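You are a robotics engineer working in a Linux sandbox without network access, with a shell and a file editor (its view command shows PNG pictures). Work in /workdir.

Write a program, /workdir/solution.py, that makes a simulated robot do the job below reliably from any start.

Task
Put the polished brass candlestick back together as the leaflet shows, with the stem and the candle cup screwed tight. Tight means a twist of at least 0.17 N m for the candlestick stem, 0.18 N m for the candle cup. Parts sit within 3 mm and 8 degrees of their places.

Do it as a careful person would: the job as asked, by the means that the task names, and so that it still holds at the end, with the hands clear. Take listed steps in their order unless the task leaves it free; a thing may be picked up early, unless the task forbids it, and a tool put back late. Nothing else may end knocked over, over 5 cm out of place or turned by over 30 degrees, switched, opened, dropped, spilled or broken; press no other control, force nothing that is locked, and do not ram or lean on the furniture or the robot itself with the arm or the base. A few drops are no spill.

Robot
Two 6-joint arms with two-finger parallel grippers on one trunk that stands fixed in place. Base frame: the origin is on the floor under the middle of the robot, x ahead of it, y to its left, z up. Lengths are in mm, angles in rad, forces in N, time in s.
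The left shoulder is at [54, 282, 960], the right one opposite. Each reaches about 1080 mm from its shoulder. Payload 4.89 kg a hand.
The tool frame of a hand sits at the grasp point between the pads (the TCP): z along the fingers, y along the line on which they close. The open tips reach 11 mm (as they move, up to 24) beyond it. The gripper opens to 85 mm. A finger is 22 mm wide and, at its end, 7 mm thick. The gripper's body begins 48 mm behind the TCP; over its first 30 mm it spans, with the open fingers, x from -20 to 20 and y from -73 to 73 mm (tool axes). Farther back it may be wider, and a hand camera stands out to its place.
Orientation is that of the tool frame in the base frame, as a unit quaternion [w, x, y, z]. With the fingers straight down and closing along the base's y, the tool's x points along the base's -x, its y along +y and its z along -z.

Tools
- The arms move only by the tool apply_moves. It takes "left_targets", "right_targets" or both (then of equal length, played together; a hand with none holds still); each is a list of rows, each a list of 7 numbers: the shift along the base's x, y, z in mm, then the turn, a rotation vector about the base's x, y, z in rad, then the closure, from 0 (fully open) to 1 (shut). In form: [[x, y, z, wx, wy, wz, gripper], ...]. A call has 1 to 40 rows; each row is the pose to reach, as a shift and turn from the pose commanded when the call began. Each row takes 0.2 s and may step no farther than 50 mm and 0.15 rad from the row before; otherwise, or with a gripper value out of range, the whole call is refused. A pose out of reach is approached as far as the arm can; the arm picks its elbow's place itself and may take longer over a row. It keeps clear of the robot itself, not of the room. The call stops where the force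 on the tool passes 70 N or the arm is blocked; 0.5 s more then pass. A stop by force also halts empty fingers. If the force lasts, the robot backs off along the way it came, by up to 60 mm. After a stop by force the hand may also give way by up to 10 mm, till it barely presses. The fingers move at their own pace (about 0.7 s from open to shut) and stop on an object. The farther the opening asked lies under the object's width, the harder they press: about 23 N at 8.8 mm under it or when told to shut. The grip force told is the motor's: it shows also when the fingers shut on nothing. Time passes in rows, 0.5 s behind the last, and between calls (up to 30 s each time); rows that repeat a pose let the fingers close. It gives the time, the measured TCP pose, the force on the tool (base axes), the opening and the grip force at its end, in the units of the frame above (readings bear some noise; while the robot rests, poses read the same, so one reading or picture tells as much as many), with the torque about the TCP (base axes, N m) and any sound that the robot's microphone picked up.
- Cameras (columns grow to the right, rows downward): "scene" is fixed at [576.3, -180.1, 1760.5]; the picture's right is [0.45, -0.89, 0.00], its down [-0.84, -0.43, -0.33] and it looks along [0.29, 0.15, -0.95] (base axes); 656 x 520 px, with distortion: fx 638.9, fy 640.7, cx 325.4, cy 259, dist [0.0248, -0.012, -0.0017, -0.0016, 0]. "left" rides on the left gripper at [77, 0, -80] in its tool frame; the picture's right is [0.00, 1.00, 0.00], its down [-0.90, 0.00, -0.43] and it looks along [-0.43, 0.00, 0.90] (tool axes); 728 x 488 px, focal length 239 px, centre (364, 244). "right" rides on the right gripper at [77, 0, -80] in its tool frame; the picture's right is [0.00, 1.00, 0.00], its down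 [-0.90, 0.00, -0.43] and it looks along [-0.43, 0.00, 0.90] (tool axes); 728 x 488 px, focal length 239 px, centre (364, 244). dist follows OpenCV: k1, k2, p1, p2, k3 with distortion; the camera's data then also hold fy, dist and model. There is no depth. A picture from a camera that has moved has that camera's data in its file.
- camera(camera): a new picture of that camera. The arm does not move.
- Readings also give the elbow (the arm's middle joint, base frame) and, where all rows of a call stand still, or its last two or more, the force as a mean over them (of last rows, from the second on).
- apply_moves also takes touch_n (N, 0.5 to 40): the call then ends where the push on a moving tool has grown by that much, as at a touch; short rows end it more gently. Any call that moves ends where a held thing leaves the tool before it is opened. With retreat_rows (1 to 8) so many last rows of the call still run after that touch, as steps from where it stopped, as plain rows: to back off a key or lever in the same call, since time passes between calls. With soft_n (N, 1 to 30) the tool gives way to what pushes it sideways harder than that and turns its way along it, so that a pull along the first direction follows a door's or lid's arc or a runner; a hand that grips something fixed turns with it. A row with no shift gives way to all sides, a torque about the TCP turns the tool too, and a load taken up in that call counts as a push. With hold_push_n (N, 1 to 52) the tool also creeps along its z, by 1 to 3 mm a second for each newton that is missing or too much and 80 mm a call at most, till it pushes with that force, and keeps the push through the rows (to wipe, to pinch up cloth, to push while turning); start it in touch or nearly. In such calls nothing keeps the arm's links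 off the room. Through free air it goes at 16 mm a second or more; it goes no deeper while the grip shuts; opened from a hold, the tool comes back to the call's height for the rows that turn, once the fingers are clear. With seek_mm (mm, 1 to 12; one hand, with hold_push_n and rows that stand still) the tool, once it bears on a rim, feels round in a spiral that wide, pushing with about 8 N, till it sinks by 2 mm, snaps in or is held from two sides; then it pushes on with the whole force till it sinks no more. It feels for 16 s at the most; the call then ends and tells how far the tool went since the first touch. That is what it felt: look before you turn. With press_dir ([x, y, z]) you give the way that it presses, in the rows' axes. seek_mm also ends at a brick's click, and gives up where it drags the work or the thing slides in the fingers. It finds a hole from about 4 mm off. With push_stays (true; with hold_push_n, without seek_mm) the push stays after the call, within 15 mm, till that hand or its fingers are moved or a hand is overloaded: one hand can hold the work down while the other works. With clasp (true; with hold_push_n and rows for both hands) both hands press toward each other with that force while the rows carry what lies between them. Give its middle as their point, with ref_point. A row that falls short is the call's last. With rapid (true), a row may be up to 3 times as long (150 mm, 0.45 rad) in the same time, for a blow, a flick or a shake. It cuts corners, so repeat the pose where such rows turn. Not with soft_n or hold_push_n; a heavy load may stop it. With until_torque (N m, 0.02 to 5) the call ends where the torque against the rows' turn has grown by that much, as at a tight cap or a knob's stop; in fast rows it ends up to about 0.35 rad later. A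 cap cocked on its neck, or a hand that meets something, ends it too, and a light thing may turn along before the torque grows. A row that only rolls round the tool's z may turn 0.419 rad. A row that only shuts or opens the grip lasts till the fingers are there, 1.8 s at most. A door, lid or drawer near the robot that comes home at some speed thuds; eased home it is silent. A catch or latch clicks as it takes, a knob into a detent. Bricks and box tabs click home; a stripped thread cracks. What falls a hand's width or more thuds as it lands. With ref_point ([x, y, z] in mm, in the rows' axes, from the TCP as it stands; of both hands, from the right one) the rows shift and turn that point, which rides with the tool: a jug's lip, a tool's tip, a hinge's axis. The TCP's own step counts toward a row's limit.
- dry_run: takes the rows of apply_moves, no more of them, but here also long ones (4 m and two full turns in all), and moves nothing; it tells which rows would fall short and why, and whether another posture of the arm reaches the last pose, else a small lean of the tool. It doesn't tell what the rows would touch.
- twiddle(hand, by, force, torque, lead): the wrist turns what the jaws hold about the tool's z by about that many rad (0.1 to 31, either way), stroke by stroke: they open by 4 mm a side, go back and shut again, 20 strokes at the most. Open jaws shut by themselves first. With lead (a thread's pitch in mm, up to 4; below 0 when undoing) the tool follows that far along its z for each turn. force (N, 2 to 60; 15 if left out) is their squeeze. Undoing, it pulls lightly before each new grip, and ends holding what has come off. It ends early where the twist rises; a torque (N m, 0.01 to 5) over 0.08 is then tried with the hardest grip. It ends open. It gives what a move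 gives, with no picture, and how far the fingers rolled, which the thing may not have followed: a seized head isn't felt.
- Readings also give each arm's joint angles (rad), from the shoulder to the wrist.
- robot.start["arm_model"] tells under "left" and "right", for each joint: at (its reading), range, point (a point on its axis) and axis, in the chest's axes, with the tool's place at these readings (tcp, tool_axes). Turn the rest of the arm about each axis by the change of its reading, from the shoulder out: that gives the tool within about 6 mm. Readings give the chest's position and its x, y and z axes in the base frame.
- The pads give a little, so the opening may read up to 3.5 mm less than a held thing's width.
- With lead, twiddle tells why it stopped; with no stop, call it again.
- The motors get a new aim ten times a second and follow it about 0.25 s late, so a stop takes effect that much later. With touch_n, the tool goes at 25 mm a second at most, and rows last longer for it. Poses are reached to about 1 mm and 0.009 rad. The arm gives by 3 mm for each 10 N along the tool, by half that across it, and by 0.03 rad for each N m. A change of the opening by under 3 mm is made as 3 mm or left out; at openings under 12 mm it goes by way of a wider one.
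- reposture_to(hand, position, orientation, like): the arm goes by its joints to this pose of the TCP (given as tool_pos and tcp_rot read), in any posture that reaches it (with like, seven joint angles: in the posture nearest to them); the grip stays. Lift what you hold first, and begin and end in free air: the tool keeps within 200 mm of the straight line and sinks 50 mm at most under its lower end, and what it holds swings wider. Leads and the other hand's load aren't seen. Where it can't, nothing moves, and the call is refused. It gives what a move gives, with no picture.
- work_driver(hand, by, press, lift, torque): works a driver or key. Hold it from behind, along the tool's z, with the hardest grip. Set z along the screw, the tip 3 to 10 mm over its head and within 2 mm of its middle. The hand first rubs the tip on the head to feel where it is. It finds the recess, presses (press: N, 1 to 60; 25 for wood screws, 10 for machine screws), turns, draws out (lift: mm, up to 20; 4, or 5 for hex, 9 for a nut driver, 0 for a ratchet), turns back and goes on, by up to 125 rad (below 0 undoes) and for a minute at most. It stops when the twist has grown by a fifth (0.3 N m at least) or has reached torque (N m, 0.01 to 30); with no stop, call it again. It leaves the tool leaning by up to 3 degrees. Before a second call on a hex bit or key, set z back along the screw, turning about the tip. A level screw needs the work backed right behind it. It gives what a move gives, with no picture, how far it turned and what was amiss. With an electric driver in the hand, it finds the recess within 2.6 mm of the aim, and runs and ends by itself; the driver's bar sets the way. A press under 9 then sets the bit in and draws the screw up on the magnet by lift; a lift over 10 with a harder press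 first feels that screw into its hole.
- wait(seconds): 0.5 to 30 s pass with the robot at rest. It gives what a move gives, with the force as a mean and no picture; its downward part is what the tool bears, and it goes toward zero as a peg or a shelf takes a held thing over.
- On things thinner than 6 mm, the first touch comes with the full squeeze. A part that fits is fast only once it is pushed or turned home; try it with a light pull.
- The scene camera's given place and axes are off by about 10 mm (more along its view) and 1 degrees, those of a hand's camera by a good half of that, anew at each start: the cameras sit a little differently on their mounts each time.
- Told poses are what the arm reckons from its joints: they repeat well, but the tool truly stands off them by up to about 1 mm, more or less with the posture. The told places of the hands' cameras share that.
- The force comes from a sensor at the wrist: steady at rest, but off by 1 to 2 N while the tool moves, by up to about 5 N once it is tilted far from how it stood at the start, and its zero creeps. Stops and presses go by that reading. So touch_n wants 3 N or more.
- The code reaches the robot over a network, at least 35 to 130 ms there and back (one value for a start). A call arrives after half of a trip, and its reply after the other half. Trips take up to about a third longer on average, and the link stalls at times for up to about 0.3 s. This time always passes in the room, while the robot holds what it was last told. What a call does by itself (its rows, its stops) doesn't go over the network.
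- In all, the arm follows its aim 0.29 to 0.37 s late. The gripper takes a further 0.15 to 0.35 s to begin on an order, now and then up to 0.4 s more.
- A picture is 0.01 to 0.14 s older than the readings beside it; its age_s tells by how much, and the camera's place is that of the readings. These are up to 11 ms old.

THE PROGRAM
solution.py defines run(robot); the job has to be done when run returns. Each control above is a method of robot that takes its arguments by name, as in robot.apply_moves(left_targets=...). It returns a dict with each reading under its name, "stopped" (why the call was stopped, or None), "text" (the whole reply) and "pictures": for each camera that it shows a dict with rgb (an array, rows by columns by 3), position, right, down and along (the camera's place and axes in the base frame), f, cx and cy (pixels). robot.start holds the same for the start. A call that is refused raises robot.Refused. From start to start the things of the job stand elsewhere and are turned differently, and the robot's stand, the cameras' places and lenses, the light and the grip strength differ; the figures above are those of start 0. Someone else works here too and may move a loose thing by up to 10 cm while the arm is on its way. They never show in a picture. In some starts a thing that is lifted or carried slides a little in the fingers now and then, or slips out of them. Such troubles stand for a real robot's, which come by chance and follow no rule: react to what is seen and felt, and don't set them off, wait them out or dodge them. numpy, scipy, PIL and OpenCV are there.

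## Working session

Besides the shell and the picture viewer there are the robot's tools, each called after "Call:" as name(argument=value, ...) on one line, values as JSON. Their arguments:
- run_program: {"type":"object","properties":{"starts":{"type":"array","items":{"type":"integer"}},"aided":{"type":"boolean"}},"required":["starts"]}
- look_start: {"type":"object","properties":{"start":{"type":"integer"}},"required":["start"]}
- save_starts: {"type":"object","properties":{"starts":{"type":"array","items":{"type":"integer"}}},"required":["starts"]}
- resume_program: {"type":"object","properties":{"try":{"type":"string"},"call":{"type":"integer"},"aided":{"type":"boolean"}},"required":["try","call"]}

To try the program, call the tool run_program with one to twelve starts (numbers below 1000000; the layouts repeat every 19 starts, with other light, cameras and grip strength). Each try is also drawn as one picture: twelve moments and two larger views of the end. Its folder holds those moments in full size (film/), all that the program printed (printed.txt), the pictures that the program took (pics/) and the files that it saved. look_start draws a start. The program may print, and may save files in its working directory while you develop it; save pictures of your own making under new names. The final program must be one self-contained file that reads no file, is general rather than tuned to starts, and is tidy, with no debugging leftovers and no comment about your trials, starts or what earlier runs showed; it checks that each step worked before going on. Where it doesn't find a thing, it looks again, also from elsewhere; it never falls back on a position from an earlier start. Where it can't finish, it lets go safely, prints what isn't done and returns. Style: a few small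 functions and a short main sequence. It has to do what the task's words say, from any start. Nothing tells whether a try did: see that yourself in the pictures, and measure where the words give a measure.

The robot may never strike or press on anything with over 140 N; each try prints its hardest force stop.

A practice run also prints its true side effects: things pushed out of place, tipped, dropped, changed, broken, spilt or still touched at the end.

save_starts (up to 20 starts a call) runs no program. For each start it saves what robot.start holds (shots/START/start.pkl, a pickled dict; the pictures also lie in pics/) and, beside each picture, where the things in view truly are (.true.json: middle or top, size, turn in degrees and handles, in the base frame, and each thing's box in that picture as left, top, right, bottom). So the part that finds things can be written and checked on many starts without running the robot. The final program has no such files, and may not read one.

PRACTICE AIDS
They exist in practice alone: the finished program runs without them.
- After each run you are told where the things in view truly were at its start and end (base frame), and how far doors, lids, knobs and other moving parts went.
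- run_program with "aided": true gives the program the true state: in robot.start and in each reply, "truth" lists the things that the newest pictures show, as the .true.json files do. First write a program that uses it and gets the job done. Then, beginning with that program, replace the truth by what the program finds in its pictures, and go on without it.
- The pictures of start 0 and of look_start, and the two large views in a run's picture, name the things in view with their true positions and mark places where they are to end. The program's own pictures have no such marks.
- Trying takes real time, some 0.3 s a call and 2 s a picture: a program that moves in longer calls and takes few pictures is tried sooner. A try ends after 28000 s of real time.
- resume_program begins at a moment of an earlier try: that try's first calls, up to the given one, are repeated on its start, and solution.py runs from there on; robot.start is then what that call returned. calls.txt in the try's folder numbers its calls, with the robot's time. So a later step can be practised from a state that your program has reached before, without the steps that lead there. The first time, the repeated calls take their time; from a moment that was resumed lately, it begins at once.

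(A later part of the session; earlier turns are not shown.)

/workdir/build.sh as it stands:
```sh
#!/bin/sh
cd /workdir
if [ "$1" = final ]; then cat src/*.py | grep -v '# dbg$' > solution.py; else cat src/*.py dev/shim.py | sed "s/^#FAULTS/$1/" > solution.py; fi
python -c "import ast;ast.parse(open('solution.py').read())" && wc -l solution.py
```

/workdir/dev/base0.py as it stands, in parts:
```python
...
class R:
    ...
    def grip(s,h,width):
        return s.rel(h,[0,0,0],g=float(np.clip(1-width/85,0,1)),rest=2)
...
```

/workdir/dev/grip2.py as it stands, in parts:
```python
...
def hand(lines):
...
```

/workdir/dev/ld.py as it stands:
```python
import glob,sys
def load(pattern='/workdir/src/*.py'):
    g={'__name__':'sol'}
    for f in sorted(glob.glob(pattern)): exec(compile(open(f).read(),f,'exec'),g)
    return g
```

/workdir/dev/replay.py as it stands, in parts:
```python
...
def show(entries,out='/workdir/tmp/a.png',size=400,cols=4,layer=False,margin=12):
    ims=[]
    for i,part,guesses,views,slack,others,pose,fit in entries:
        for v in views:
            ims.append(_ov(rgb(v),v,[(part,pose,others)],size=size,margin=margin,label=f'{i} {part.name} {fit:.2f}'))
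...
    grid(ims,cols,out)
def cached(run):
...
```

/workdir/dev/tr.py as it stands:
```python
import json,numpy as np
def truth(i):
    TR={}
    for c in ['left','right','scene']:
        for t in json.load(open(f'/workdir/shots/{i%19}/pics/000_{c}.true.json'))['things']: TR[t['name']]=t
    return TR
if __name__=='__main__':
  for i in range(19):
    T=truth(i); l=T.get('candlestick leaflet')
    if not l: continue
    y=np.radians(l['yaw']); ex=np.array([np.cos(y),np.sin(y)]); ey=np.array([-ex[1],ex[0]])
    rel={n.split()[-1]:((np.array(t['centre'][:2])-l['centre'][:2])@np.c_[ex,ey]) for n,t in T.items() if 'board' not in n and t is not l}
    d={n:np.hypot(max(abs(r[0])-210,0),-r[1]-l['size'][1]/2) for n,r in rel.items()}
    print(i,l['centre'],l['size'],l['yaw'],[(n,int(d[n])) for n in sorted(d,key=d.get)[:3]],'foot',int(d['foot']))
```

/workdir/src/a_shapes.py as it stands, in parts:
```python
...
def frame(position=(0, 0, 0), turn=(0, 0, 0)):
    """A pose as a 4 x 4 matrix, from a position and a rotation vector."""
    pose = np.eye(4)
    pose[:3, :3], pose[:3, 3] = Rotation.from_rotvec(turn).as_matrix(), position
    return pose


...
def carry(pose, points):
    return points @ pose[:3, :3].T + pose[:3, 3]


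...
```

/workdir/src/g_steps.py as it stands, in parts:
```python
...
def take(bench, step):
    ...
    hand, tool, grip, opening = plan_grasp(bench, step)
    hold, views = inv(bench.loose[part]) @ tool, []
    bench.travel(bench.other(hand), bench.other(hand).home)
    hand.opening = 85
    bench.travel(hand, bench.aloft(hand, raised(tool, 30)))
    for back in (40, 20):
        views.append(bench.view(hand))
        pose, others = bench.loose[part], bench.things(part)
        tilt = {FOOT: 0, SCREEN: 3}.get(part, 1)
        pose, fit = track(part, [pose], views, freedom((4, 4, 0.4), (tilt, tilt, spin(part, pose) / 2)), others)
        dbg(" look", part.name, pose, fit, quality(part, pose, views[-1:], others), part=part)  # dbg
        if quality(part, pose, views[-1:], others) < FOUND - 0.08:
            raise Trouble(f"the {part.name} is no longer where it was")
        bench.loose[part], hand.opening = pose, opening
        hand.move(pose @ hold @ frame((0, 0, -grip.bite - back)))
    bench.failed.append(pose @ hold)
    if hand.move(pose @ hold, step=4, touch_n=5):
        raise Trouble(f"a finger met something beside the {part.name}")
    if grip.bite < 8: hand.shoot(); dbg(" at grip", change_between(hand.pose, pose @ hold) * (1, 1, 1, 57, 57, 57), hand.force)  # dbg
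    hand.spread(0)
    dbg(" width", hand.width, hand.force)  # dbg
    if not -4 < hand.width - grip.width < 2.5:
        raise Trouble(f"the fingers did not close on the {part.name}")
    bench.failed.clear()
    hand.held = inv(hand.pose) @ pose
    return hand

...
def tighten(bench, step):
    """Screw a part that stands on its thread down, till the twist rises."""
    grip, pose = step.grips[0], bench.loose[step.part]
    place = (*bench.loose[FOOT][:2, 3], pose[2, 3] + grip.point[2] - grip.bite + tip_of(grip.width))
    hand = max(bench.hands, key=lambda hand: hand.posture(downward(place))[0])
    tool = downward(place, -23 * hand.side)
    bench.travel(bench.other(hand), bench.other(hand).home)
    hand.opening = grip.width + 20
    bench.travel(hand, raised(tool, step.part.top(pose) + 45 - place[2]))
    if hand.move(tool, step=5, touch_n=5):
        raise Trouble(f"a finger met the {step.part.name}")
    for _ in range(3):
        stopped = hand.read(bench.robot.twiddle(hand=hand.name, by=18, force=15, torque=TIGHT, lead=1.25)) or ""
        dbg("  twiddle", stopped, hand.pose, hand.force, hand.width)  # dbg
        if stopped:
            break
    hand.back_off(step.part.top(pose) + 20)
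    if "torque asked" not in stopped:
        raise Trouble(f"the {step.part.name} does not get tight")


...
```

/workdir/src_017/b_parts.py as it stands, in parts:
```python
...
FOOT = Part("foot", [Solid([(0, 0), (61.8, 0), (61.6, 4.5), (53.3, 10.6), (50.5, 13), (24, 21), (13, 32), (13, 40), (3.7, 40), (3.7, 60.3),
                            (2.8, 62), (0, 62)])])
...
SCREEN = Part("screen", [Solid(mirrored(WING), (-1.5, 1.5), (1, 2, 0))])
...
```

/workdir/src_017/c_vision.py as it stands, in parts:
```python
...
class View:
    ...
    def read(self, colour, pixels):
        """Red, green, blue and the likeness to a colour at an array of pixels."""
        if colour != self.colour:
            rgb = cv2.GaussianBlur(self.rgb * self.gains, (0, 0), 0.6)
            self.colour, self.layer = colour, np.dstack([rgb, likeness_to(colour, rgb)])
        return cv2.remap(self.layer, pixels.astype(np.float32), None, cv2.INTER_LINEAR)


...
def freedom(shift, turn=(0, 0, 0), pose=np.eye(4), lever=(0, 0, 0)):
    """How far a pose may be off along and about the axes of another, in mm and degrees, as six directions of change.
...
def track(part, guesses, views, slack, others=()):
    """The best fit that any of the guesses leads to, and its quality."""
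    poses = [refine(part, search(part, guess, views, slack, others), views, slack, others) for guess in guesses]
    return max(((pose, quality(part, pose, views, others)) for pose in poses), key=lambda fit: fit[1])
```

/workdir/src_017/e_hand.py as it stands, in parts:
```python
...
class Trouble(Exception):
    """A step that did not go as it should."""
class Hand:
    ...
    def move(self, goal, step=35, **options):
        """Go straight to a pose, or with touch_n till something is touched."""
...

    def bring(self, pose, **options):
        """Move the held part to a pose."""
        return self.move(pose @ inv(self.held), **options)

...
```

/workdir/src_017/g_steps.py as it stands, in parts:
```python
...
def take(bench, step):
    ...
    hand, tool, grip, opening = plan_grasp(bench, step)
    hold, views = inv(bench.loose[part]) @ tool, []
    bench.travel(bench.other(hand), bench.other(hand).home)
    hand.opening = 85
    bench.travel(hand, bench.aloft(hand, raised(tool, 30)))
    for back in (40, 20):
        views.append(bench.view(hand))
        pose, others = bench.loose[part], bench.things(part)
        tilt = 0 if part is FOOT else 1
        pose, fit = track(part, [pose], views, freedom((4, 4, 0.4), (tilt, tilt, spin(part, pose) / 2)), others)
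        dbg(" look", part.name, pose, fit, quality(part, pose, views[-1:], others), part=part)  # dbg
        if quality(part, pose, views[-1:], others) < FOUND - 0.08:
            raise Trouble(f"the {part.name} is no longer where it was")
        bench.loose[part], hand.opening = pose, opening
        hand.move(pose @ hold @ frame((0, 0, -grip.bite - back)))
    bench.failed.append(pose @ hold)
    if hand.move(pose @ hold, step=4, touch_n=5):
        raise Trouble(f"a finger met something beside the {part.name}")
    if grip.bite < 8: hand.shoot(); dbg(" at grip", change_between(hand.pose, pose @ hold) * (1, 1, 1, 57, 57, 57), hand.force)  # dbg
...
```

```bash
cd /workdir/dev; cat replay.py viz.py picof.py; grep -E "find screen|plan screen" ../runs/018_start7/dbg.txt
```

```text
"""replay(run dir): runs src against a log. Moves are taken from the log whatever is asked (as long as the call names match)."""
import sys,pickle,glob,os,copy; sys.path.insert(0,'/workdir/dev')
import numpy as np,cv2
from viz import overlay as _ov, grid
class End(BaseException): pass
class Fake:
    replay=1
    class Refused(Exception): pass
    def __init__(s,run):
        s.L=L=pickle.load(open(run+'/log.pkl','rb')); s.i=0; s.start=dict(L[0][2],pictures={})
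        files=sorted(glob.glob(run+'/pics/*.png'),key=lambda f:int(os.path.basename(f).split('_')[0])); calls=[i for i,e in enumerate(L) if e[0]=='camera']
        s.files=dict(zip(calls,files[len(files)-len(calls):]))
    def __getattr__(s,name):
        def call(**kw):
            s.i+=1
            if s.i>=len(s.L) or s.L[s.i][0]!=name: print('diverged at',s.i,name); raise End()
            r=dict(s.L[s.i][2])
            if r.get('pictures'): r['pictures']={c:dict(p,rgb=cv2.imread(s.files[s.i])[...,::-1].copy()) for c,p in r['pictures'].items()}
            return r
        return call
def tracks(run,own=True):
    """all calls of track() in a run: (call, part name, guesses, views, slack, others, pose, fit); cached per run in memory only"""
    g={'__name__':'sol'}
    src=open(run+'/solution.py').read() if own else ''.join(open(f).read() for f in sorted(glob.glob('/workdir/src/*.py'))+['/workdir/dev/shim.py'])
    exec(compile(src,'solution.py','exec'),g); out=[]; tr=g['track']; R=Fake(run)
    if own and 'likeness_to' not in g:
        n={}; exec(''.join(open(f).read() for f in sorted(glob.glob('/workdir/src/*.py'))),n); g['View']=n['View']
    def spy(part,guesses,views,slack,*a,**k):
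        r=tr(part,guesses,views,slack,*a,**k); vs=[copy.copy(v) for v in views]
        for v in vs: v.layer=v.colour=None
        out.append((R.i,part,guesses,vs,slack,a[0] if a else k.get('others',()),*r)); return r
    g['track']=spy; os.chdir('/workdir/tmp')
    try: g['run'](R)
    except End: pass
    os.chdir('/workdir/dev')
    return g,out
def rgb(v): return np.clip(v.rgb*v.gains,0,255).astype(np.uint8)
def lay(v,c): v.read(c,np.zeros((1,1,2))); return v.layer[...,3]
def show(entries,out='/workdir/tmp/a.png',size=400,cols=4,layer=False,margin=12):
    ims=[]
    for i,part,guesses,views,slack,others,pose,fit in entries:
        for v in views:
            ims.append(_ov(rgb(v),v,[(part,pose,others)],size=size,margin=margin,label=f'{i} {part.name} {fit:.2f}'))
            if layer: ims.append(_ov(np.dstack([np.uint8(255*np.clip(lay(v,part.colour),0,1))]*3),v,[(part,pose,others)],size=size,margin=margin))
    grid(ims,cols,out)
def cached(run):
    """track calls of a run, with parts by name and views rebuilt from the current source"""
    run=os.path.abspath(run); f=run+'/tracks.pkl'
    import viz
    P={p.name:p for p in [viz.FOOT,viz.COLLAR,viz.STEM,viz.BRACKET,viz.PAN,viz.CUP,viz.CANDLE,viz.SCREEN,viz.WRIST,*viz.STANDS.values()]}
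    if not os.path.exists(f):
        g,T=tracks(run)
        def enc(p):
            if p.name=='gripper': return ('gripper',[w for w in range(86) if g['gripper'](w) is p][0])
            if p.name=='candlestick': return ('joined',[s.outline for s in p.solids])
            return ('name',p.name)
        B=lambda bs:[(enc(p),T) for p,T in bs]
        pickle.dump([(i,enc(p),gs,[dict(vars(v),hands=B(v.hands)) for v in vs],sl,B(o),pose,fit) for i,p,gs,vs,sl,o,pose,fit in T],open(f,'wb'))
    J={}
    def dec(e):
        if e[0]=='gripper': return viz.gripper(e[1])
        if e[0]=='name': return P[e[1]]
        k=len(e[1])
        if k not in J: J[k]=viz.Part('candlestick',[viz.Solid(o) for o in e[1]])
        return J[k]
    B=lambda bs:[(dec(p),T) for p,T in bs]
    def V(d):
        v=viz.View.__new__(viz.View); v.__dict__.update(d,hands=B(d['hands'])); return v
    return [(i,dec(p),gs,[V(v) for v in vs],sl,B(o),pose,fit) for i,p,gs,vs,sl,o,pose,fit in pickle.load(open(f,'rb'))]
if __name__=='__main__':
    T=cached(sys.argv[1]); want=[a.split(':') for a in sys.argv[2:]]
    show([[t for t in T if t[0]==int(i) and t[1].name==n][-1] for i,n in want],layer=len(want)==1)

import sys; sys.path.insert(0,'/workdir/dev')
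from ld import load
globals().update({k:v for k,v in load().items() if k!='__name__'})
import pickle
NAMES={'candlestick foot':FOOT,'lotus collar':COLLAR,'candlestick stem':STEM,'screen bracket':BRACKET,'drip pan':PAN,'candle cup':CUP,'altar candle':CANDLE,'butterfly screen':SCREEN}
def told(p):
    M=np.array([p['right'],p['down'],p['along']]).T
    u,_,vt=np.linalg.svd(M); T=np.eye(4); T[:3,:3]=u@vt; T[:3,3]=p['position']; return T
def toolpose(s,h):
    q=s[h+'_tcp_rot']; return frame(s[h+'_tool_pos'],Rotation.from_quat([q[1],q[2],q[3],q[0]]).as_rotvec())
def truepose(t):
    p=NAMES[t['name']]; y=np.radians(t['yaw']+90)
    if p is BRACKET: return frame(t['centre'],(0,0,y))@frame((-20.2,0,-12))
    if p is SCREEN: return frame(t['centre'],(0,0,y))@frame(turn=(0,-np.radians(t['tilt']),0))@frame((0,0,-56.5))
    return frame((*t['centre'][:2],t['foot_top_z'][0]))
def overlay(rgb,view,items,size=400,margin=8,label='',box=None,gamma=1):
    es=[(Edges(p,T,view,o),T) for p,T,o in items]
    if box is None:
        uv=np.concatenate([view.project(carry(T,p.points)) for p,T,o in items])
        c=(uv.min(0)+uv.max(0))/2; h=np.ptp(uv,axis=0).max()/2+margin
    else: c,h=np.array(box[:2],float),box[2]
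    s=size/(2*h)
    M=np.array([[-s,0,size/2+s*c[0]],[0,-s,size/2+s*c[1]]])
    im=cv2.warpAffine(rgb,M,(size,size),flags=cv2.INTER_CUBIC)[...,::-1].copy()
    if gamma!=1: im=(255*(im/255.)**gamma).astype(np.uint8)
    for e,T in es:
        uv=view.project(carry(T,e.points))@M[:,:2].T+M[:,2]
        for q,o in zip(uv,e.outer): cv2.circle(im,tuple(int(x) for x in np.round(q*16)),14,(255,0,0) if o else (0,0,255),-1,cv2.LINE_AA,4)
    cv2.putText(im,label,(3,12),0,.42,(0,255,0),1)
    return im
def grid(ims,cols,out):
    ims=list(ims)+[np.zeros_like(ims[0])]*(-len(ims)%cols)
    cv2.imwrite(out,np.vstack([np.hstack(ims[i:i+cols]) for i in range(0,len(ims),cols)]))
NOM=np.array([[0,-.90259,-.43050,77],[1,0,0,0],[0,-.43050,.90259,-80],[0,0,0,1]])
def F(x): return frame(x[:3],x[3:])
"""picof.py RUN:call[:x0,y0,x1,y1] ... -> tmp/a.png"""
import sys,glob,os,pickle,cv2,numpy as np
def picfile(run,call):
    L=pickle.load(open(run+'/log.pkl','rb'))
    files=sorted(glob.glob(run+'/pics/*.png'),key=lambda f:int(os.path.basename(f).split('_')[0])); calls=[i for i,e in enumerate(L) if e[0]=='camera']
    return dict(zip(calls,files[len(files)-len(calls):]))[call]
if __name__=='__main__':
    ims=[]
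    for a in sys.argv[1:]:
        r,c,*b=a.split(':'); im=cv2.imread(picfile('/workdir/runs/'+r,int(c)))
        if b: x0,y0,x1,y1=map(int,b[0].split(',')); im=im[y0:y1,x0:x1]
        im=cv2.resize(im,None,fx=400/im.shape[0],fy=400/im.shape[0],interpolation=cv2.INTER_CUBIC); cv2.putText(im,a,(3,12),0,.42,(0,255,0),1); ims.append(im)
    rows=[];cur=[]
    for im in ims:
        if sum(i.shape[1] for i in cur)+im.shape[1]>1800: rows.append(cur);cur=[]
        cur.append(im)
    rows.append(cur); rows=[np.hstack(r) for r in rows]; W=max(r.shape[1] for r in rows)
    cv2.imwrite('/workdir/tmp/a.png',np.vstack([np.pad(r,((0,0),(0,W-r.shape[1]),(0,0))) for r in rows]))
 22  find screen [0.6 0.25 0.17 0.11 0.22] <836.9 -448.7 747.1 y-173 t4.7> 0.58 ERR[0.3 -1.2 -1.0] t4 y6
 22  find screen [0.19 0.21 0.18 0.18 0.2] <866.3 285.9 749.5 y171 t90.0> 0.19 ERR[-21.1 742.6 -54.5] t4 y6
 53  find screen [0.62 0.25 0.12 0.23 0.1] <836.8 -448.6 747.1 y-173 t4.7> 0.60 ERR[0.2 -1.1 -0.9] t4 y6
253 plan screen right 13.38 3 27 <828.3 -449.5 849.8 y97 t4.7>
```

```bash
cd /workdir/dev; ls ../runs/018_start7; time python replay.py ../runs/018_start7 256:screen 258:screen
```

```text
calls.txt
dbg.txt
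film
film.png
log.pkl
pics
printed.txt
solution.py
states.pkl
foot: the fingers did not close on the foot
real	1m7.064s
user	1m6.316s
sys	0m0.874s
```

View /workdir/tmp/a.png

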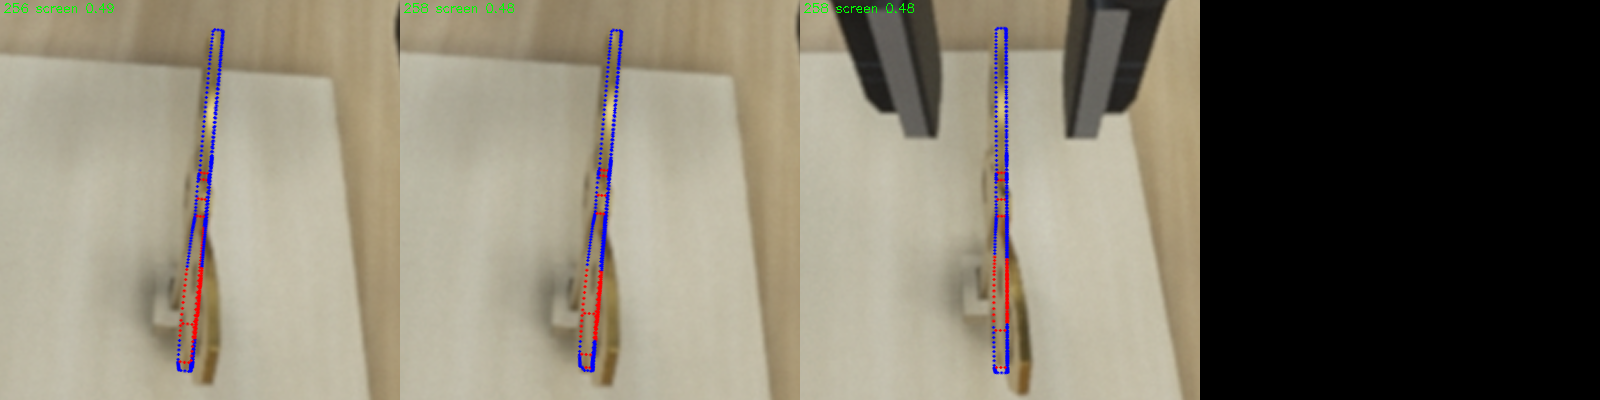

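```bash
cd /workdir/dev; cat > lean.py <<'EOF'
from replay import *
from viz import *
out=[]
for run,calls in (('018_start7',(256,258)),('018_start6',(214,)),('018_start16',(227,))):
    T=cached('../runs/'+run); L=pickle.load(open('../runs/'+run+'/log.pkl','rb'))
    for c in calls:
        i,p,gs,vs,sl,o,pose,fit=[t for t in T if t[0]==c and t[1] is SCREEN][-1]
        tr=[t for t in L[c][2]['truth'] if 'butterfly' in t['name']][0]
        g=gs[0] if c==calls[0] else best
        res=[]
        for a in (0,-.1,.1,-.2,.2):
            ps,f=track(p,[g@frame(turn=(0,a,0))],vs,freedom((4,4,.4),(1,1,5)),o); res.append((f,ps))
            print(run,c,a,round(f,2),ps[:3,3].round(1),ps[:3,2].round(3),(carry(ps,p.middle)-tr['centre']).round(1),tr['tilt'])
        f,best=max(res,key=lambda r:r[0]); out.append((i,p,gs,vs[-1:],sl,o,best,f))
show(out)
EOF
python lean.py
```

```text
018_start7 256 0 0.41 [ 844.2 -446.6  747.4] [-0.074  0.024  0.997] [ 3.   2.7 -0.6] 2
018_start7 256 -0.1 0.54 [ 836.  -448.   747.1] [0.018 0.005 1.   ] [ 0.1  0.3 -0.8] 2
018_start7 256 0.1 0.39 [ 852.1 -453.   747.2] [-0.152  0.032  0.988] [ 6.5 -3.2 -1.3] 2
018_start7 256 -0.2 0.46 [ 829.2 -449.1  746.5] [0.085 0.013 0.996] [-3.  -0.4 -1.5] 2
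018_start7 256 0.2 0.18 [ 845.5 -439.9  746.6] [-0.235 -0.11   0.966] [-4.7  1.9 -3.2] 2
018_start7 258 0 0.56 [ 835.9 -448.4  747. ] [0.019 0.007 1.   ] [-0.1  0.  -0.9] 2
018_start7 258 -0.1 0.5 [ 832.3 -449.3  746.5] [0.054 0.015 0.998] [-1.7 -0.5 -1.5] 2
018_start7 258 0.1 0.47 [ 843.7 -446.3  747. ] [-0.059 -0.012  0.998] [ 3.4  1.  -1. ] 2
018_start7 258 -0.2 0.35 [ 820.9 -449.3  745.8] [0.173 0.019 0.985] [-6.4 -0.3 -2.9] 2
018_start7 258 0.2 0.47 [ 852.5 -446.3  747.1] [-0.155 -0.009  0.988] [ 6.8  1.2 -1.4] 2
screen: the screen is no longer where it was
018_start6 214 0 0.41 [ 727.3 -414.4  748.1] [-0.078  0.009  0.997] [6.9 1.1 0.1] 5
018_start6 214 -0.1 0.66 [ 711.6 -416.   748.5] [0.083 0.019 0.996] [0.3 0.1 0.5] 5
018_start6 214 0.1 0.17 [ 714.8 -408.6  748.4] [-0.15  -0.049  0.987] [-9.7  3.7 -0.1] 5
018_start6 214 -0.2 0.66 [ 711.2 -415.8  748.2] [0.088 0.018 0.996] [0.1 0.2 0.1] 5
018_start6 214 0.2 0.19 [ 716.  -407.   747.6] [-0.196 -0.075  0.978] [-11.    3.8  -1.5] 5
018_start16 227 0 0.69 [ 785.2 -457.3  747.5] [-0.074 -0.002  0.997] [ 1.   0.6 -0.5] 4
018_start16 227 -0.1 0.66 [ 786.2 -455.7  747.6] [-0.085 -0.017  0.996] [ 1.4  1.3 -0.4] 4
018_start16 227 0.1 0.68 [ 782.5 -456.1  748.2] [-0.048 -0.015  0.999] [-0.2  1.1  0.2] 4
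018_start16 227 -0.2 0.37 [ 796.6 -454.6  746.9] [-0.188  0.045  0.981] [ 6.1  5.9 -2. ] 4
018_start16 227 0.2 0.29 [ 771.4 -462.3  747.3] [ 0.08  -0.001  0.997] [-4.1 -4.4 -0.7] 4
```

View /workdir/tmp/a.png

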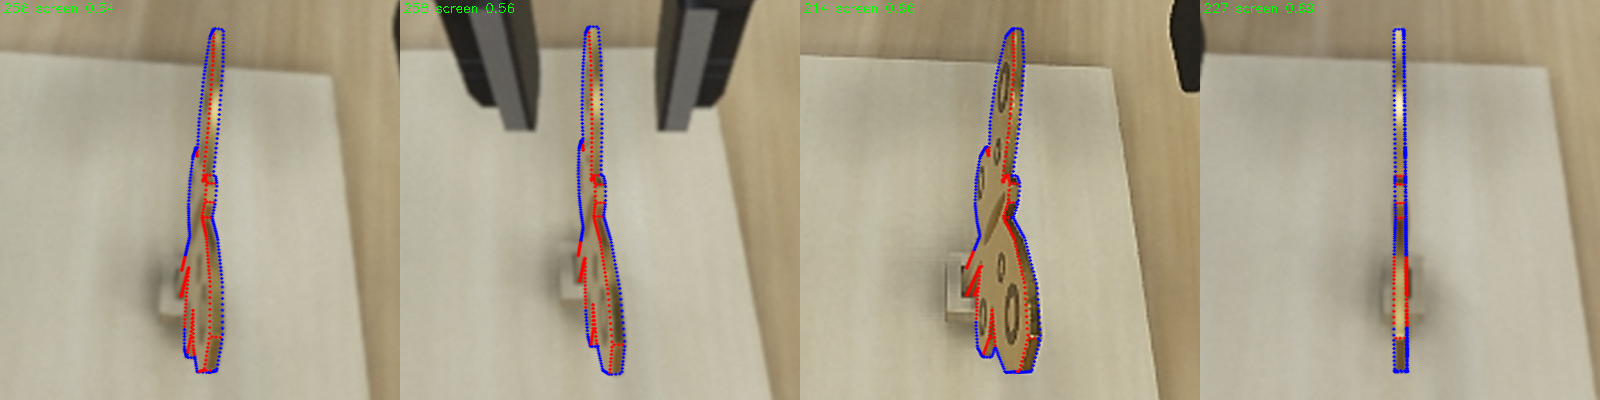

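```bash
cd /workdir; python - <<'EOF'
def sub(path, old, new):
    s=open(path).read(); assert s.count(old)==1,(path,old,s.count(old)); open(path,'w').write(s.replace(old,new))
sub('src/g_steps.py','''        tilt = {FOOT: 0, SCREEN: 3}.get(part, 1)
        pose, fit = track(part, [pose], views,''','''        tilt = 0 if part is FOOT else 1
        guesses = [pose @ frame(turn=(0, lean, 0)) for lean in ((0, -0.1, 0.1) if part is SCREEN else (0,))]
        pose, fit = track(part, guesses, views,''')
EOF
cat dev/plans.py dev/why.py; grep -h "plan bracket" runs/01[78]*/dbg.txt
```

```text
import sys,time; sys.path.insert(0,'/workdir/dev')
import ld,numpy as np,pickle
G=ld.load(); globals().update({k:v for k,v in G.items() if k!='__name__'}); G['dbg']=lambda *a,**k: LAST.__setitem__(0,a)
LAST=[0]
from tr import truth
NAMES={'candlestick foot':FOOT,'lotus collar':COLLAR,'candlestick stem':STEM,'screen bracket':BRACKET,'drip pan':PAN,'candle cup':CUP,'altar candle':CANDLE,'butterfly screen':SCREEN}
class R:
    start=pickle.load(open('/workdir/shots/0/start.pkl','rb'))
def truepose(t):
    p=NAMES[t['name']]; y=np.radians(t['yaw']+90)
    if p is BRACKET: return frame(t['centre'],(0,0,y))@frame((-19.85,0,-12))
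    if p is SCREEN: return frame(t['centre'],(0,0,y))@frame(turn=(0,-np.radians(t['tilt']),0))@frame((0,0,-56.5))
    return frame((*t['centre'][:2],max(t['foot_top_z'][0],740)))
def bench_of(i):
    T=truth(i); b=Bench(R)
    for n,p in NAMES.items(): b.loose[p]=truepose(T[n])
    b.note_stands(); b.loose[FOOT]=frame((755,np.clip(b.loose[FOOT][1,3],-70,30),740))
    for h in b.hands: h.pose=h.home
    return b
if __name__=='__main__':
  want=sys.argv[1].split(',')
  for i in map(int,sys.argv[2:]) if sys.argv[2:] else range(19):
    try: b=bench_of(i)
    except KeyError as e: print(i,'no truth',e); continue
    for st in STEPS:
        if st.part.name in want:
            P=b.loose[st.part]; t0=time.time()
            try:
                h,tool,grip,op=plan_grasp(b,st)
                print(i,st.part.name,P[:2,3].round(),'yaw %.0f'%np.degrees(np.arctan2(P[1,0],P[0,0])),h.name,'cost %.0f'%LAST[0][3],grip.point,'open',op,'toolyaw %.0f lean %.0f'%(np.degrees(np.arctan2(-tool[0,1],tool[1,1])),np.degrees(np.arcsin(tool[2,0]))),'%.1fs'%(time.time()-t0))
            except Trouble as e: print(i,st.part.name,P[:2,3].round(),e)
        del b.loose[st.part]; b.seated[st.part]=frame((0,0,st.height))
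from plans import *
for i in map(int,sys.argv[1:]):
    b=bench_of(i); st=STEPS[2]
    for s in STEPS[:2]: del b.loose[s.part]; b.seated[s.part]=frame((0,0,s.height))
    part,pose=st.part,b.loose[st.part]; print('==',i,{p.name:(inv(pose)@P)[:2,3].round().tolist() for p,P in b.things(part) if norm(P[:2,3]-pose[:2,3])<160})
    for tool,grip,lean in grasps(st._replace(grips=st.grips[1:2]),pose):
        if lean not in (0,10,-15): continue
        h=b.hands[1]; out=[]
        for op in (31.4,19.4):
            way=[body for back in (0,25,50,90) for body in h.bodies(tool@frame((0,0,-back)),op)]
            out.append({p.name:round(float(g),1) for p,P in b.things(part) if (g:=gap(way+h.bodies(tool,7.4),cloud([(p,P)])))<12})
        closing=way+[body for play in (5,12) for body in h.bodies(tool,grip.width+play)]
        print(' yaw %.0f lean %d'%(np.degrees(np.arctan2(-tool[0,1],tool[1,1])),lean),'reach',np.round(h.posture(tool),1),h.reaches(b.aloft(h,raised(tool,30))),out,'self %.1f'%gap(closing,carry(pose,part.points)),'seat %.0f'%best_seat(b,h,st,inv(tool)@pose,7.4)[0])
 87 plan bracket right 61.15 23 47 <697.7 -327.0 776.1 y37 t15.0>
 98 plan bracket right 11.21 7.40 31.40 <639.5 -369.2 774.8 y-65 t0.0>
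 99 plan bracket right 56.95 23 47 <654.8 -383.1 774.9 y20 t0.0>
 99 plan bracket right 12.96 7.40 31.40 <673.4 -352.1 774.9 y119 t0.0>
130 plan bracket right 54.31 23 47 <717.0 -434.5 775.7 y38 t10.0>
157 plan bracket right 5.60 7.40 31.40 <674.1 -375.3 774.9 y77 t0.0>
133 plan bracket right 20.69 7.40 31.40 <728.0 -282.4 774.9 y-115 t0.0>
114 plan bracket right 6.93 7.40 31.40 <780.8 -362.1 775.4 y32 t5.0>
 98 plan bracket right 15.21 7.40 31.40 <762.8 -405.4 774.0 y-93 t0.0>
 95 plan bracket right 71.22 23 47 <661.5 -414.4 774.8 y13 t0.0>
 87 plan bracket right 65.14 7.40 19.40 <650.6 -433.6 775.2 y120 t0.0>
165 plan bracket right 66.48 7.40 19.40 <769.3 -422.0 776.4 y88 t15.0>
114 plan bracket right 13.63 7.40 31.40 <664.0 -393.1 773.4 y128 t9.6>
141 plan bracket right 8.37 7.40 31.40 <669.3 -400.9 774.5 y-52 t0.0>
183 plan bracket right 8.34 7.40 31.40 <669.1 -401.5 774.6 y-52 t0.0>
102 plan bracket right 54.31 23 47 <717.0 -434.6 775.6 y38 t10.0>
 90 plan bracket right 64.94 7.40 19.40 <650.4 -433.8 775.3 y120 t0.0>
133 plan bracket right 66.58 7.40 19.40 <769.3 -422.1 776.2 y88 t15.0>
```

```bash
cd /workdir; python - <<'EOF'
def sub(path, old, new):
    s=open(path).read(); assert s.count(old)==1,(path,old,s.count(old)); open(path,'w').write(s.replace(old,new))
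sub('src/g_steps.py','''        hand.move(pose @ hold @ frame((0, 0, -grip.bite - back)))
    bench.failed.append(pose @ hold)
    if hand.move(pose @ hold, step=4, touch_n=5):
        raise Trouble(f"a finger met something beside the {part.name}")
''','''        bench.failed.append(pose @ hold)
        hand.ease(pose @ hold @ frame((0, 0, -grip.bite - back)))
    hand.ease(pose @ hold)
''')
sub('src/g_steps.py','''    if hand.move(tool, step=5, touch_n=5):
        raise Trouble(f"a finger met the {step.part.name}")
''','''    hand.ease(tool)
''')
sub('src/e_hand.py','''    def bring(self''','''    def ease(self, goal):
        """Go slowly to a pose among the parts, and no farther than to a touch."""
        if self.move(goal, step=5, touch_n=5):
            raise Trouble(f"the {self.name} hand met something on its way down")

    def bring(self''')
EOF
grep -n "failed" src/*.py
```

```text
src/f_bench.py:16:        self.loose, self.stands, self.seated, self.views, self.failed = {}, {}, {}, [], []
src/g_steps.py:74:    """The hand, tool pose, grip and opening that take a loose part best, unlike those that failed."""
src/g_steps.py:79:            cost += sum(40 * (tool[:3, 1] @ failed[:3, 1]) ** 8 for failed in bench.failed)
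src/g_steps.py:213:        bench.failed.append(pose @ hold)
src/g_steps.py:221:    bench.failed.clear()
```

```bash
cd /workdir; sed -i 's/cost += sum(40 \* (tool/cost += sum(20 * (tool/' src/g_steps.py; ./build.sh "_DROP = {'stem': (70, 30, 0), 'cup': (60, 0, 40), 'candle': (70, 30, 0)}"
```

```text
1117 solution.py
```

Call:
run_program(starts=[1,2], aided=true)

```text
start 1: the program ran to its end; ended at 1011 s after 411 calls; force stops 0; side effects: none; picture: runs/019_start1/film.png
truly, at the start (base frame, mm): candlestick foot middle [747.0, -4.0, 771.0], turned 63.0 degrees; lotus collar middle [719.0, 224.0, 754.0], turned -44.0 degrees; screen bracket middle [710.0, -306.0, 760.0], turned -23.0 degrees; drip pan middle [597.0, 382.0, 753.0], turned 171.0 degrees; altar candle middle [784.0, 240.0, 790.0], turned -94.0 degrees; butterfly screen middle [758.0, -291.0, 804.0], turned -89.0 degrees; candlestick stem middle [791.0, 350.0, 799.0], turned -94.0 degrees; candle cup middle [620.0, -406.0, 765.0], turned 119.0 degrees; second candlestick board middle [701.0, -292.0, 753.0], turned -89.0 degrees; first candlestick board middle [728.0, 314.0, 750.0], turned -94.0 degrees
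truly, at the end (base frame, mm): candlestick foot middle [747.0, -4.0, 771.0], turned 63.0 degrees; lotus collar middle [747.0, -4.0, 786.0], turned -65.0 degrees; screen bracket middle [765.0, -7.0, 879.0], turned -102.0 degrees; drip pan middle [746.0, -3.0, 886.0], turned 163.0 degrees; altar candle middle [746.0, -3.0, 942.0], turned -87.0 degrees; butterfly screen middle [790.0, -12.0, 927.0], turned -102.0 degrees; candlestick stem middle [747.0, -4.0, 843.0], turned -123.0 degrees; candle cup middle [747.0, -4.0, 902.0], turned 166.0 degrees; second candlestick board middle [701.0, -292.0, 753.0], turned -89.0 degrees; first candlestick board middle [728.0, 314.0, 750.0], turned -94.0 degrees
stem: let fall for practice
pan: the left hand stopped in row 4 (left hand): the held thing left the tool; the commanded pose is now the measured one
cup: let fall for practice
candle: let fall for practice

start 2: the program ran to its end; ended at 863 s after 374 calls; force stops 0; side effects: none; picture: runs/019_start2/film.png
truly, at the start (base frame, mm): candlestick foot middle [857.0, 38.0, 771.0], turned 124.0 degrees; lotus collar middle [775.0, 309.0, 754.0], turned -21.0 degrees; screen bracket middle [777.0, -364.0, 760.0], turned -58.0 degrees; drip pan middle [762.0, 412.0, 753.0], turned 56.0 degrees; altar candle middle [876.0, 280.0, 790.0], turned -81.0 degrees; butterfly screen middle [826.0, -295.0, 804.0], turned -87.0 degrees; candlestick stem middle [859.0, 389.0, 799.0], turned -81.0 degrees; candle cup middle [770.0, -293.0, 765.0], turned 125.0 degrees; first candlestick board middle [806.0, 340.0, 750.0], turned -81.0 degrees; second candlestick board middle [769.0, -298.0, 753.0], turned -87.0 degrees
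truly, at the end (base frame, mm): candlestick foot middle [771.0, -17.0, 771.0], turned 123.0 degrees; lotus collar middle [771.0, -18.0, 786.0], turned -28.0 degrees; screen bracket middle [790.0, -16.0, 879.0], turned -86.0 degrees; drip pan middle [771.0, -18.0, 887.0], turned 56.0 degrees; altar candle middle [876.0, 280.0, 790.0], turned -81.0 degrees; butterfly screen middle [826.0, -295.0, 804.0], turned -87.0 degrees; candlestick stem middle [771.0, -17.0, 843.0], turned -74.0 degrees; candle cup middle [793.0, -246.0, 763.0], turned 146.0 degrees; second candlestick board middle [769.0, -298.0, 753.0], turned -87.0 degrees; first candlestick board middle [806.0, 340.0, 750.0], turned -81.0 degrees
stem: let fall for practice
bracket: the bracket is no longer where it was
cup: let fall for practice
cup: no grip fits the cup where it is
cup: no grip fits the cup where it is
cup: no grip fits the cup where it is
cup: no grip fits the cup where it is
cup: no grip fits the cup where it is
cup: no grip fits the cup where it is
Stopped: the cup could not be put in its place. Not done: cup, candle, screen
```

```bash
cd /workdir; for s in 1 2; do echo == $s; awk '/DROP/{p=1} p' runs/019_start$s/dbg.txt | grep -E "DROP|TROUBLE|plan|load|rest|sought|find (stem|cup|candle)|look|width|seen" | cut -c1-165 | grep -v -E "bracket|pan |screen"; done
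```

```text
== 1
 62 DROP stem
 62 TROUBLE let fall for practice
 73   seen stem <746.4 -2.7 793.9 y-0 t1.3> 0.19 [-0.11 0.12 1.24 -1.25 0.29 0] ERR[-74.3 -352.6 45.9] t0 y-9
 95  find stem [0.65 0.32 0.31 0.27 0.25] <820.9 351.2 748.1 y0 t0.0> 0.65 ERR[-0.1 0.2 0.1] t0 y-9
 95  find candle [0.69 0.29 0.26 0.32 0.15] <783.5 240.4 748.4 y0 t0.0> 0.68 ERR[-0.5 0.4 0.9] t0 y-4
 95  find cup [0.66 0.33 0.42 0.39 0.21] <620.3 -404.9 748.1 y0 t0.0> 0.65 ERR[0.3 1.1 0.1] t0 y209
 95 plan stem left 1.54 23 47 <820.9 351.2 812.9 y-30 t0.0>
 97  look stem <821.1 350.9 748.3 y0 t0.3> 0.66 0.66 ERR[0.2 -0.3 0.3] t0 y-9
 99  look stem <821.0 351.0 748.4 y0 t0.1> 0.68 0.67 ERR[-0.1 -0.1 0.4] t0 y-9
102  width 22.60 [0.1, -0.1, 0.0]
109   load stem <747.8 -2.2 846.8 y0 t0.5> 0.60 [0.11 -0.21 -0.37 -0.59 -0.19 0.33] ERR[-0.4 0.2 -0.2] t0 y-9
112   load stem <746.2 -3.9 818.0 y1 t0.2> 0.58 [0.41 -0.07 0.15 -0.01 -0.37 0.86] ERR[0.1 0.3 0.0] t1 y-9
114   rest [-0.45 0.32 -0.44 0.07 -0.29 -0.26] [-1.1, 0.5, -3.0]
121   seen stem <746.5 -2.4 797.3 y0 t0.6> 0.63 [-0.11 0.23 5.02 -0.64 -0.04 0] ERR[-0.5 2.2 0.3] t0 y-11
132   seen stem <746.6 -2.8 792.3 y0 t0.7> 0.64 [-0.25 0.14 0.08 -0.7 -0.03 0] ERR[-0.4 1.9 0.3] t0 y-20
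141  width 21.80 [0.8, -0.3, 0.0]
152   rest [0.32 0.66 1.21 0.3 0.09 -0.24] [0.5, 0.4, 1.9]
167  width 57.30 [-0.6, -0.1, 3.3]
169 TROUBLE the left hand stopped in row 4 (left hand): the held thing left the tool; the commanded pose is now the measured one
202  find candle [0.63 0.29 0.26 0.31 0.18] <783.7 240.3 748.4 y0 t0.0> 0.62 ERR[-0.3 0.3 0.9] t0 y-4
202  find cup [0.66 0.42 0.21 0.19 0.25] <620.1 -404.8 748.2 y0 t0.0> 0.66 ERR[0.1 1.2 0.2] t0 y209
210  width 56.60 [0.1, 0.3, -0.3]
221   rest [-0.42 -0.18 10.8 -0.35 0.06 -0.09] [-1.5, 0.0, -2.1]
222   sought [-1.82 0.14 -0.45 -0.02 -0.5 -0.09] [3.6, -0.7, -2.6]
228 plan cup right 0.47 30 54 <620.1 -404.8 786.4 y30 t0.0>
231  look cup <619.6 -404.9 748.0 y-0 t0.2> 0.63 0.63 ERR[-0.4 1.1 0.0] t0 y209
233  look cup <619.6 -405.2 747.9 y-0 t0.5> 0.67 0.68 ERR[-0.3 0.9 -0.1] t0 y209
236  width 30.40 [0.4, 0.2, 1.6]
241 DROP cup
241 TROUBLE let fall for practice
252   seen cup <746.6 -3.0 888.7 y0 t2.8> 0.21 [-0.06 -0.2 3.48 0.49 2.76 -0] ERR[84.4 358.9 142.7] t87 y-68
274  find candle [0.62 0.29 0.35 0.26 0.36] <783.6 240.4 748.2 y0 t0.0> 0.61 ERR[-0.4 0.4 0.7] t0 y-4
274  find cup [0.47 0.42 0.2 0.19 0.15] <663.1 -357.8 740.2 y0 t0.0> 0.46 ERR[0.1 4.2 -5.8] t87 y-68
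274  find cup [0.67 0.36 0.29 0.2 0.24] <659.0 -378.0 762.4 y77 t90.0> 0.67 ERR[-0.0 0.5 -0.5] t87 y-68
274 plan cup right 119.03 30 42 <667.2 -343.7 775.0 y77 t30.0>
276  look cup <658.6 -378.4 762.5 y31 t89.8> 0.66 0.66 ERR[-0.4 0.1 -0.6] t87 y-68
278  look cup <658.6 -378.4 762.6 y52 t89.6> 0.67 0.64 ERR[-0.5 0.1 -0.5] t87 y-68
281  width 30.40 [0.5, 0.7, 2.7]
287   load cup <748.7 -2.0 940.4 y31 t4.6> 0.61 [1.35 0.66 0.99 2.42 -3.68 1.09] ERR[0.5 1.3 1.3] t6 y-70
290   load cup <746.5 -2.9 908.6 y31 t1.7> 0.64 [-0.1 -0.03 -0.15 1 -1.29 0.86] ERR[0.0 0.9 0.6] t1 y-71
292   rest [0.27 0.01 0.42 0.34 -0.04 -0.1] [2.6, -0.5, 0.9]
299   seen cup <746.7 -3.0 889.9 y-0 t0.2> 0.66 [-0.06 -0.11 4.65 -0.22 -0.01 -0] ERR[-0.3 1.0 -0.1] t0 y-73
309   seen cup <746.1 -3.0 885.0 y-0 t0.8> 0.66 [-0.42 -0.11 -0.48 -0.46 0.69 0] ERR[-0.7 1.2 0.0] t0 y256
309 plan candle left 3.76 20 44 <783.6 240.4 813.1 y-30 t0.0>
312  look candle <783.3 239.9 748.3 y-0 t0.2> 0.66 0.66 ERR[-0.6 -0.2 0.8] t0 y-4
314  look candle <782.9 240.3 748.6 y-0 t0.4> 0.71 0.68 ERR[-0.9 0.1 1.1] t0 y-4
317  width 19.90 [0.1, -0.4, 0.1]
322 DROP candle
322 TROUBLE let fall for practice
333   seen candle <745.2 -2.7 918.8 y-0 t2.2> 0.30 [-1.14 -0.07 18.6 0.12 -2.18 -0] ERR[-19.4 -265.7 171.3] t0 y1
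355  find candle [0.68 0.3 0.25 0.29 0.19] <763.6 263.1 748.6 y0 t0.0> 0.67 ERR[0.6 0.1 1.1] t0 y1
355 plan candle left 3.30 20 44 <763.6 263.1 813.5 y-30 t0.0>
357  look candle <763.5 262.8 748.8 y0 t0.5> 0.85 0.85 ERR[0.2 -0.1 1.3] t0 y1
359  look candle <763.4 262.9 749.0 y-0 t0.6> 0.83 0.75 ERR[-0.0 -0.0 1.5] t0 y1
362  width 19.50 [-0.3, -0.1, -0.3]
368   load candle <744.8 -2.0 962.1 y1 t0.6> 0.71 [-0.25 -0.27 -2.68 0.19 0.43 1.25] ERR[0.3 -0.2 0.6] t1 y3
371   load candle <746.7 -3.2 935.5 y-0 t0.2> 0.69 [-0.09 -0.04 -0.25 -0.01 -0.06 0.01] ERR[0.6 -0.1 1.0] t0 y2
373   rest [0.29 0.01 -0.67 0.15 0.28 0.43] [-0.7, 0.1, -0.5]
379   seen candle <746.0 -3.1 900.1 y0 t0.2> 0.51 [-0.3 -0.35 -0.17 -0.14 -0.13 0] ERR[-0.1 -0.0 0.6] t0 y3
387  width 2.70 [0.9, 0.3, 1.3]
398   rest [0.06 -0.1 -0.58 -0.02 -0.13 -0.14] [1.3, 0.4, 1.9]
== 2
 73 DROP stem
 73 TROUBLE let fall for practice
 84   seen stem <771.1 -17.3 794.5 y-0 t2.9> 0.20 [-0.02 0.15 2.25 -1.32 2.58 -0.01] ERR[-55.6 -409.1 46.4] t0 y27
106  find stem [0.69 0.37 0.25 0.31 0.31] <829.7 393.1 748.0 y0 t0.0> 0.68 ERR[0.7 0.1 0.0] t0 y27
106  find candle [0.58 0.2 0.33 0.32 0.18] <876.1 279.4 748.1 y0 t0.0> 0.58 ERR[0.1 -0.6 0.6] t0 y9
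106  find candle [0.28 0.38 0.31 0.22 0.36] <1036.1 -147.3 758.1 y99 t90.0> 0.38 ERR[153.2 -385.4 -31.9] t0 y9
106  find cup [0.69 0.38 0.39 0.43 0.37] <770.2 -293.7 748.0 y0 t0.0> 0.69 ERR[0.2 -0.7 -0.0] t0 y215
106 plan stem left 0.70 23 47 <829.7 393.1 812.8 y-30 t0.0>
108  look stem <829.8 392.9 748.2 y-0 t0.1> 0.65 0.65 ERR[0.8 -0.2 0.2] t0 y27
110  look stem <829.6 393.0 748.4 y-0 t0.1> 0.66 0.65 ERR[0.6 -0.1 0.4] t0 y27
113  width 23.20 [0.3, 0.1, -0.4]
120   load stem <771.4 -17.5 846.1 y0 t0.6> 0.56 [0.05 -0.14 -0.88 -0.64 0.36 0.28] ERR[0.8 -1.1 -0.9] t1 y27
123   load stem <771.6 -17.6 817.6 y-0 t0.9> 0.56 [0.18 0.01 0.67 -0.23 -0.72 -0.12] ERR[-0.0 -0.2 -0.4] t0 y26
125   rest [-0.92 0.32 0.37 -0.04 0.13 0.17] [-2.9, 1.5, -2.8]
132   seen stem <771.1 -17.3 796.9 y-0 t0.2> 0.62 [0.17 0.28 4.96 0.18 0.02 -0] ERR[0.1 -0.4 -0.1] t0 y27
143   seen stem <770.8 -17.7 792.5 y-0 t0.1> 0.62 [0.03 -0.02 0.3 -0.12 0.08 -0] ERR[-0.1 -0.6 0.5] t0 y16
172  find candle [0.59 0.19 0.32 0.16 0.2] <876.0 279.3 748.1 y0 t0.0> 0.59 ERR[0.0 -0.7 0.6] t0 y9
172  find candle [0.29 0.38 0.21 0.35 0.24] <1034.5 -146.8 758.0 y98 t90.0> 0.38 ERR[152.3 -384.7 -32.0] t0 y9
172  find cup [0.7 0.34 0.43 0.38 0.21] <770.1 -293.8 747.8 y0 t0.0> 0.70 ERR[0.1 -0.8 -0.2] t0 y215
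180  width 8.00 [0.6, -0.6, 0.5]
191   rest [0.42 0.07 -1.07 -0.06 0.21 0.27] [1.7, -1.0, 2.6]
206  width 57.60 [0.0, 0.2, -0.4]
217   rest [-0.23 -0.09 -0.41 -0.12 0.32 0.1] [0.0, 1.0, 0.8]
223 plan cup right 8.48 30 54 <769.2 -293.8 786.0 y-0 t5.0>
226  look cup <770.0 -293.5 747.6 y-0 t0.1> 0.64 0.64 ERR[-0.1 -0.5 -0.4] t0 y215
228  look cup <769.9 -293.2 747.3 y-0 t0.4> 0.69 0.71 ERR[-0.0 -0.3 -0.7] t0 y215
231  width 30.40 [1.0, 0.5, 0.7]
236 DROP cup
236 TROUBLE let fall for practice
248   seen cup <770.0 -17.8 895.0 y0 t3.7> 0.29 [-0.8 -0.08 9.96 -0.25 -3.71 -0] ERR[-24.1 228.3 148.9] t87 y236
270  find candle [0.59 0.2 0.32 0.32 0.2] <876.1 279.3 748.1 y0 t0.0> 0.59 ERR[0.1 -0.7 0.6] t0 y9
270  find candle [0.28 0.21 0.37 0.24 0.35] <1033.7 -149.0 758.1 y97 t90.0> 0.37 ERR[152.4 -386.8 -31.9] t0 y9
270  find cup [0.49 0.42 0.2 0.18 0.18] <793.2 -245.2 739.1 y-0 t11.9> 0.46 ERR[2.5 3.5 -7.3] t87 y236
270  find cup [0.65 0.5 0.23 0.19 0.23] <783.6 -261.3 762.4 y57 t90.0> 0.65 ERR[-0.0 -1.1 -0.5] t87 y236
270 TROUBLE no grip fits the cup where it is
290  find candle [0.59 0.2 0.31 0.19 0.2] <876.1 279.4 748.2 y0 t0.0> 0.58 ERR[0.1 -0.6 0.7] t0 y9
290  find candle [0.28 0.37 0.22 0.3 0.25] <1033.4 -149.2 758.1 y97 t90.0> 0.38 ERR[152.2 -387.0 -31.9] t0 y9
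290  find cup [0.49 0.43 0.21 0.18 0.18] <793.6 -245.3 739.1 y-1 t11.7> 0.46 ERR[2.7 3.4 -7.2] t87 y236
290  find cup [0.65 0.5 0.24 0.2 0.19] <783.5 -261.3 762.7 y56 t90.0> 0.66 ERR[-0.1 -1.1 -0.3] t87 y236
290 TROUBLE no grip fits the cup where it is
310  find candle [0.59 0.2 0.32 0.18 0.2] <876.2 279.3 748.0 y0 t0.0> 0.58 ERR[0.2 -0.7 0.5] t0 y9
310  find candle [0.28 0.21 0.38 0.35 0.24] <1034.3 -146.1 758.0 y98 t90.0> 0.37 ERR[152.4 -384.0 -32.0] t0 y9
310  find cup [0.5 0.42 0.21 0.18 0.18] <793.9 -245.5 739.3 y-1 t11.4> 0.47 ERR[2.7 3.3 -7.1] t87 y236
310  find cup [0.66 0.5 0.24 0.17 0.2] <783.6 -261.4 762.5 y57 t90.0> 0.66 ERR[-0.0 -1.2 -0.5] t87 y236
310 TROUBLE no grip fits the cup where it is
330  find candle [0.59 0.2 0.32 0.18 0.21] <876.0 279.3 748.2 y0 t0.0> 0.59 ERR[0.0 -0.7 0.7] t0 y9
330  find candle [0.29 0.38 0.21 0.36 0.24] <1034.6 -148.7 758.0 y98 t90.0> 0.38 ERR[152.6 -386.6 -32.0] t0 y9
330  find cup [0.5 0.42 0.21 0.18 0.17] <795.8 -242.9 739.8 y0 t0.0> 0.47 ERR[2.7 3.1 -6.2] t87 y236
330  find cup [0.65 0.36 0.24 0.17 0.21] <783.7 -261.3 762.4 y57 t90.0> 0.65 ERR[0.0 -1.1 -0.6] t87 y236
330 TROUBLE no grip fits the cup where it is
350  find candle [0.59 0.2 0.32 0.17 0.31] <876.2 279.4 748.1 y0 t0.0> 0.59 ERR[0.2 -0.6 0.6] t0 y9
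350  find candle [0.28 0.2 0.37 0.24 0.36] <1035.1 -145.3 758.1 y99 t90.0> 0.37 ERR[152.6 -383.3 -31.9] t0 y9
350  find cup [0.5 0.42 0.21 0.19 0.18] <793.8 -245.6 739.1 y-1 t11.8> 0.47 ERR[2.6 3.3 -7.3] t87 y236
350  find cup [0.65 0.5 0.24 0.18 0.18] <783.5 -261.2 762.6 y56 t90.0> 0.65 ERR[-0.1 -1.1 -0.4] t87 y236
350 TROUBLE no grip fits the cup where it is
370  find candle [0.6 0.2 0.31 0.31 0.16] <876.0 279.1 748.1 y0 t0.0> 0.60 ERR[-0.0 -0.9 0.6] t0 y9
370  find candle [0.29 0.37 0.21 0.25 0.36] <1033.6 -149.1 758.1 y98 t90.0> 0.37 ERR[152.0 -386.9 -31.9] t0 y9
370  find cup [0.49 0.42 0.21 0.12 0.18] <794.0 -245.0 739.0 y-1 t11.0> 0.46 ERR[2.8 3.7 -7.3] t87 y236
370  find cup [0.66 0.5 0.24 0.18 0.18] <783.6 -261.2 762.7 y57 t90.0> 0.66 ERR[-0.1 -1.0 -0.3] t87 y236
370 TROUBLE no grip fits the cup where it is
```

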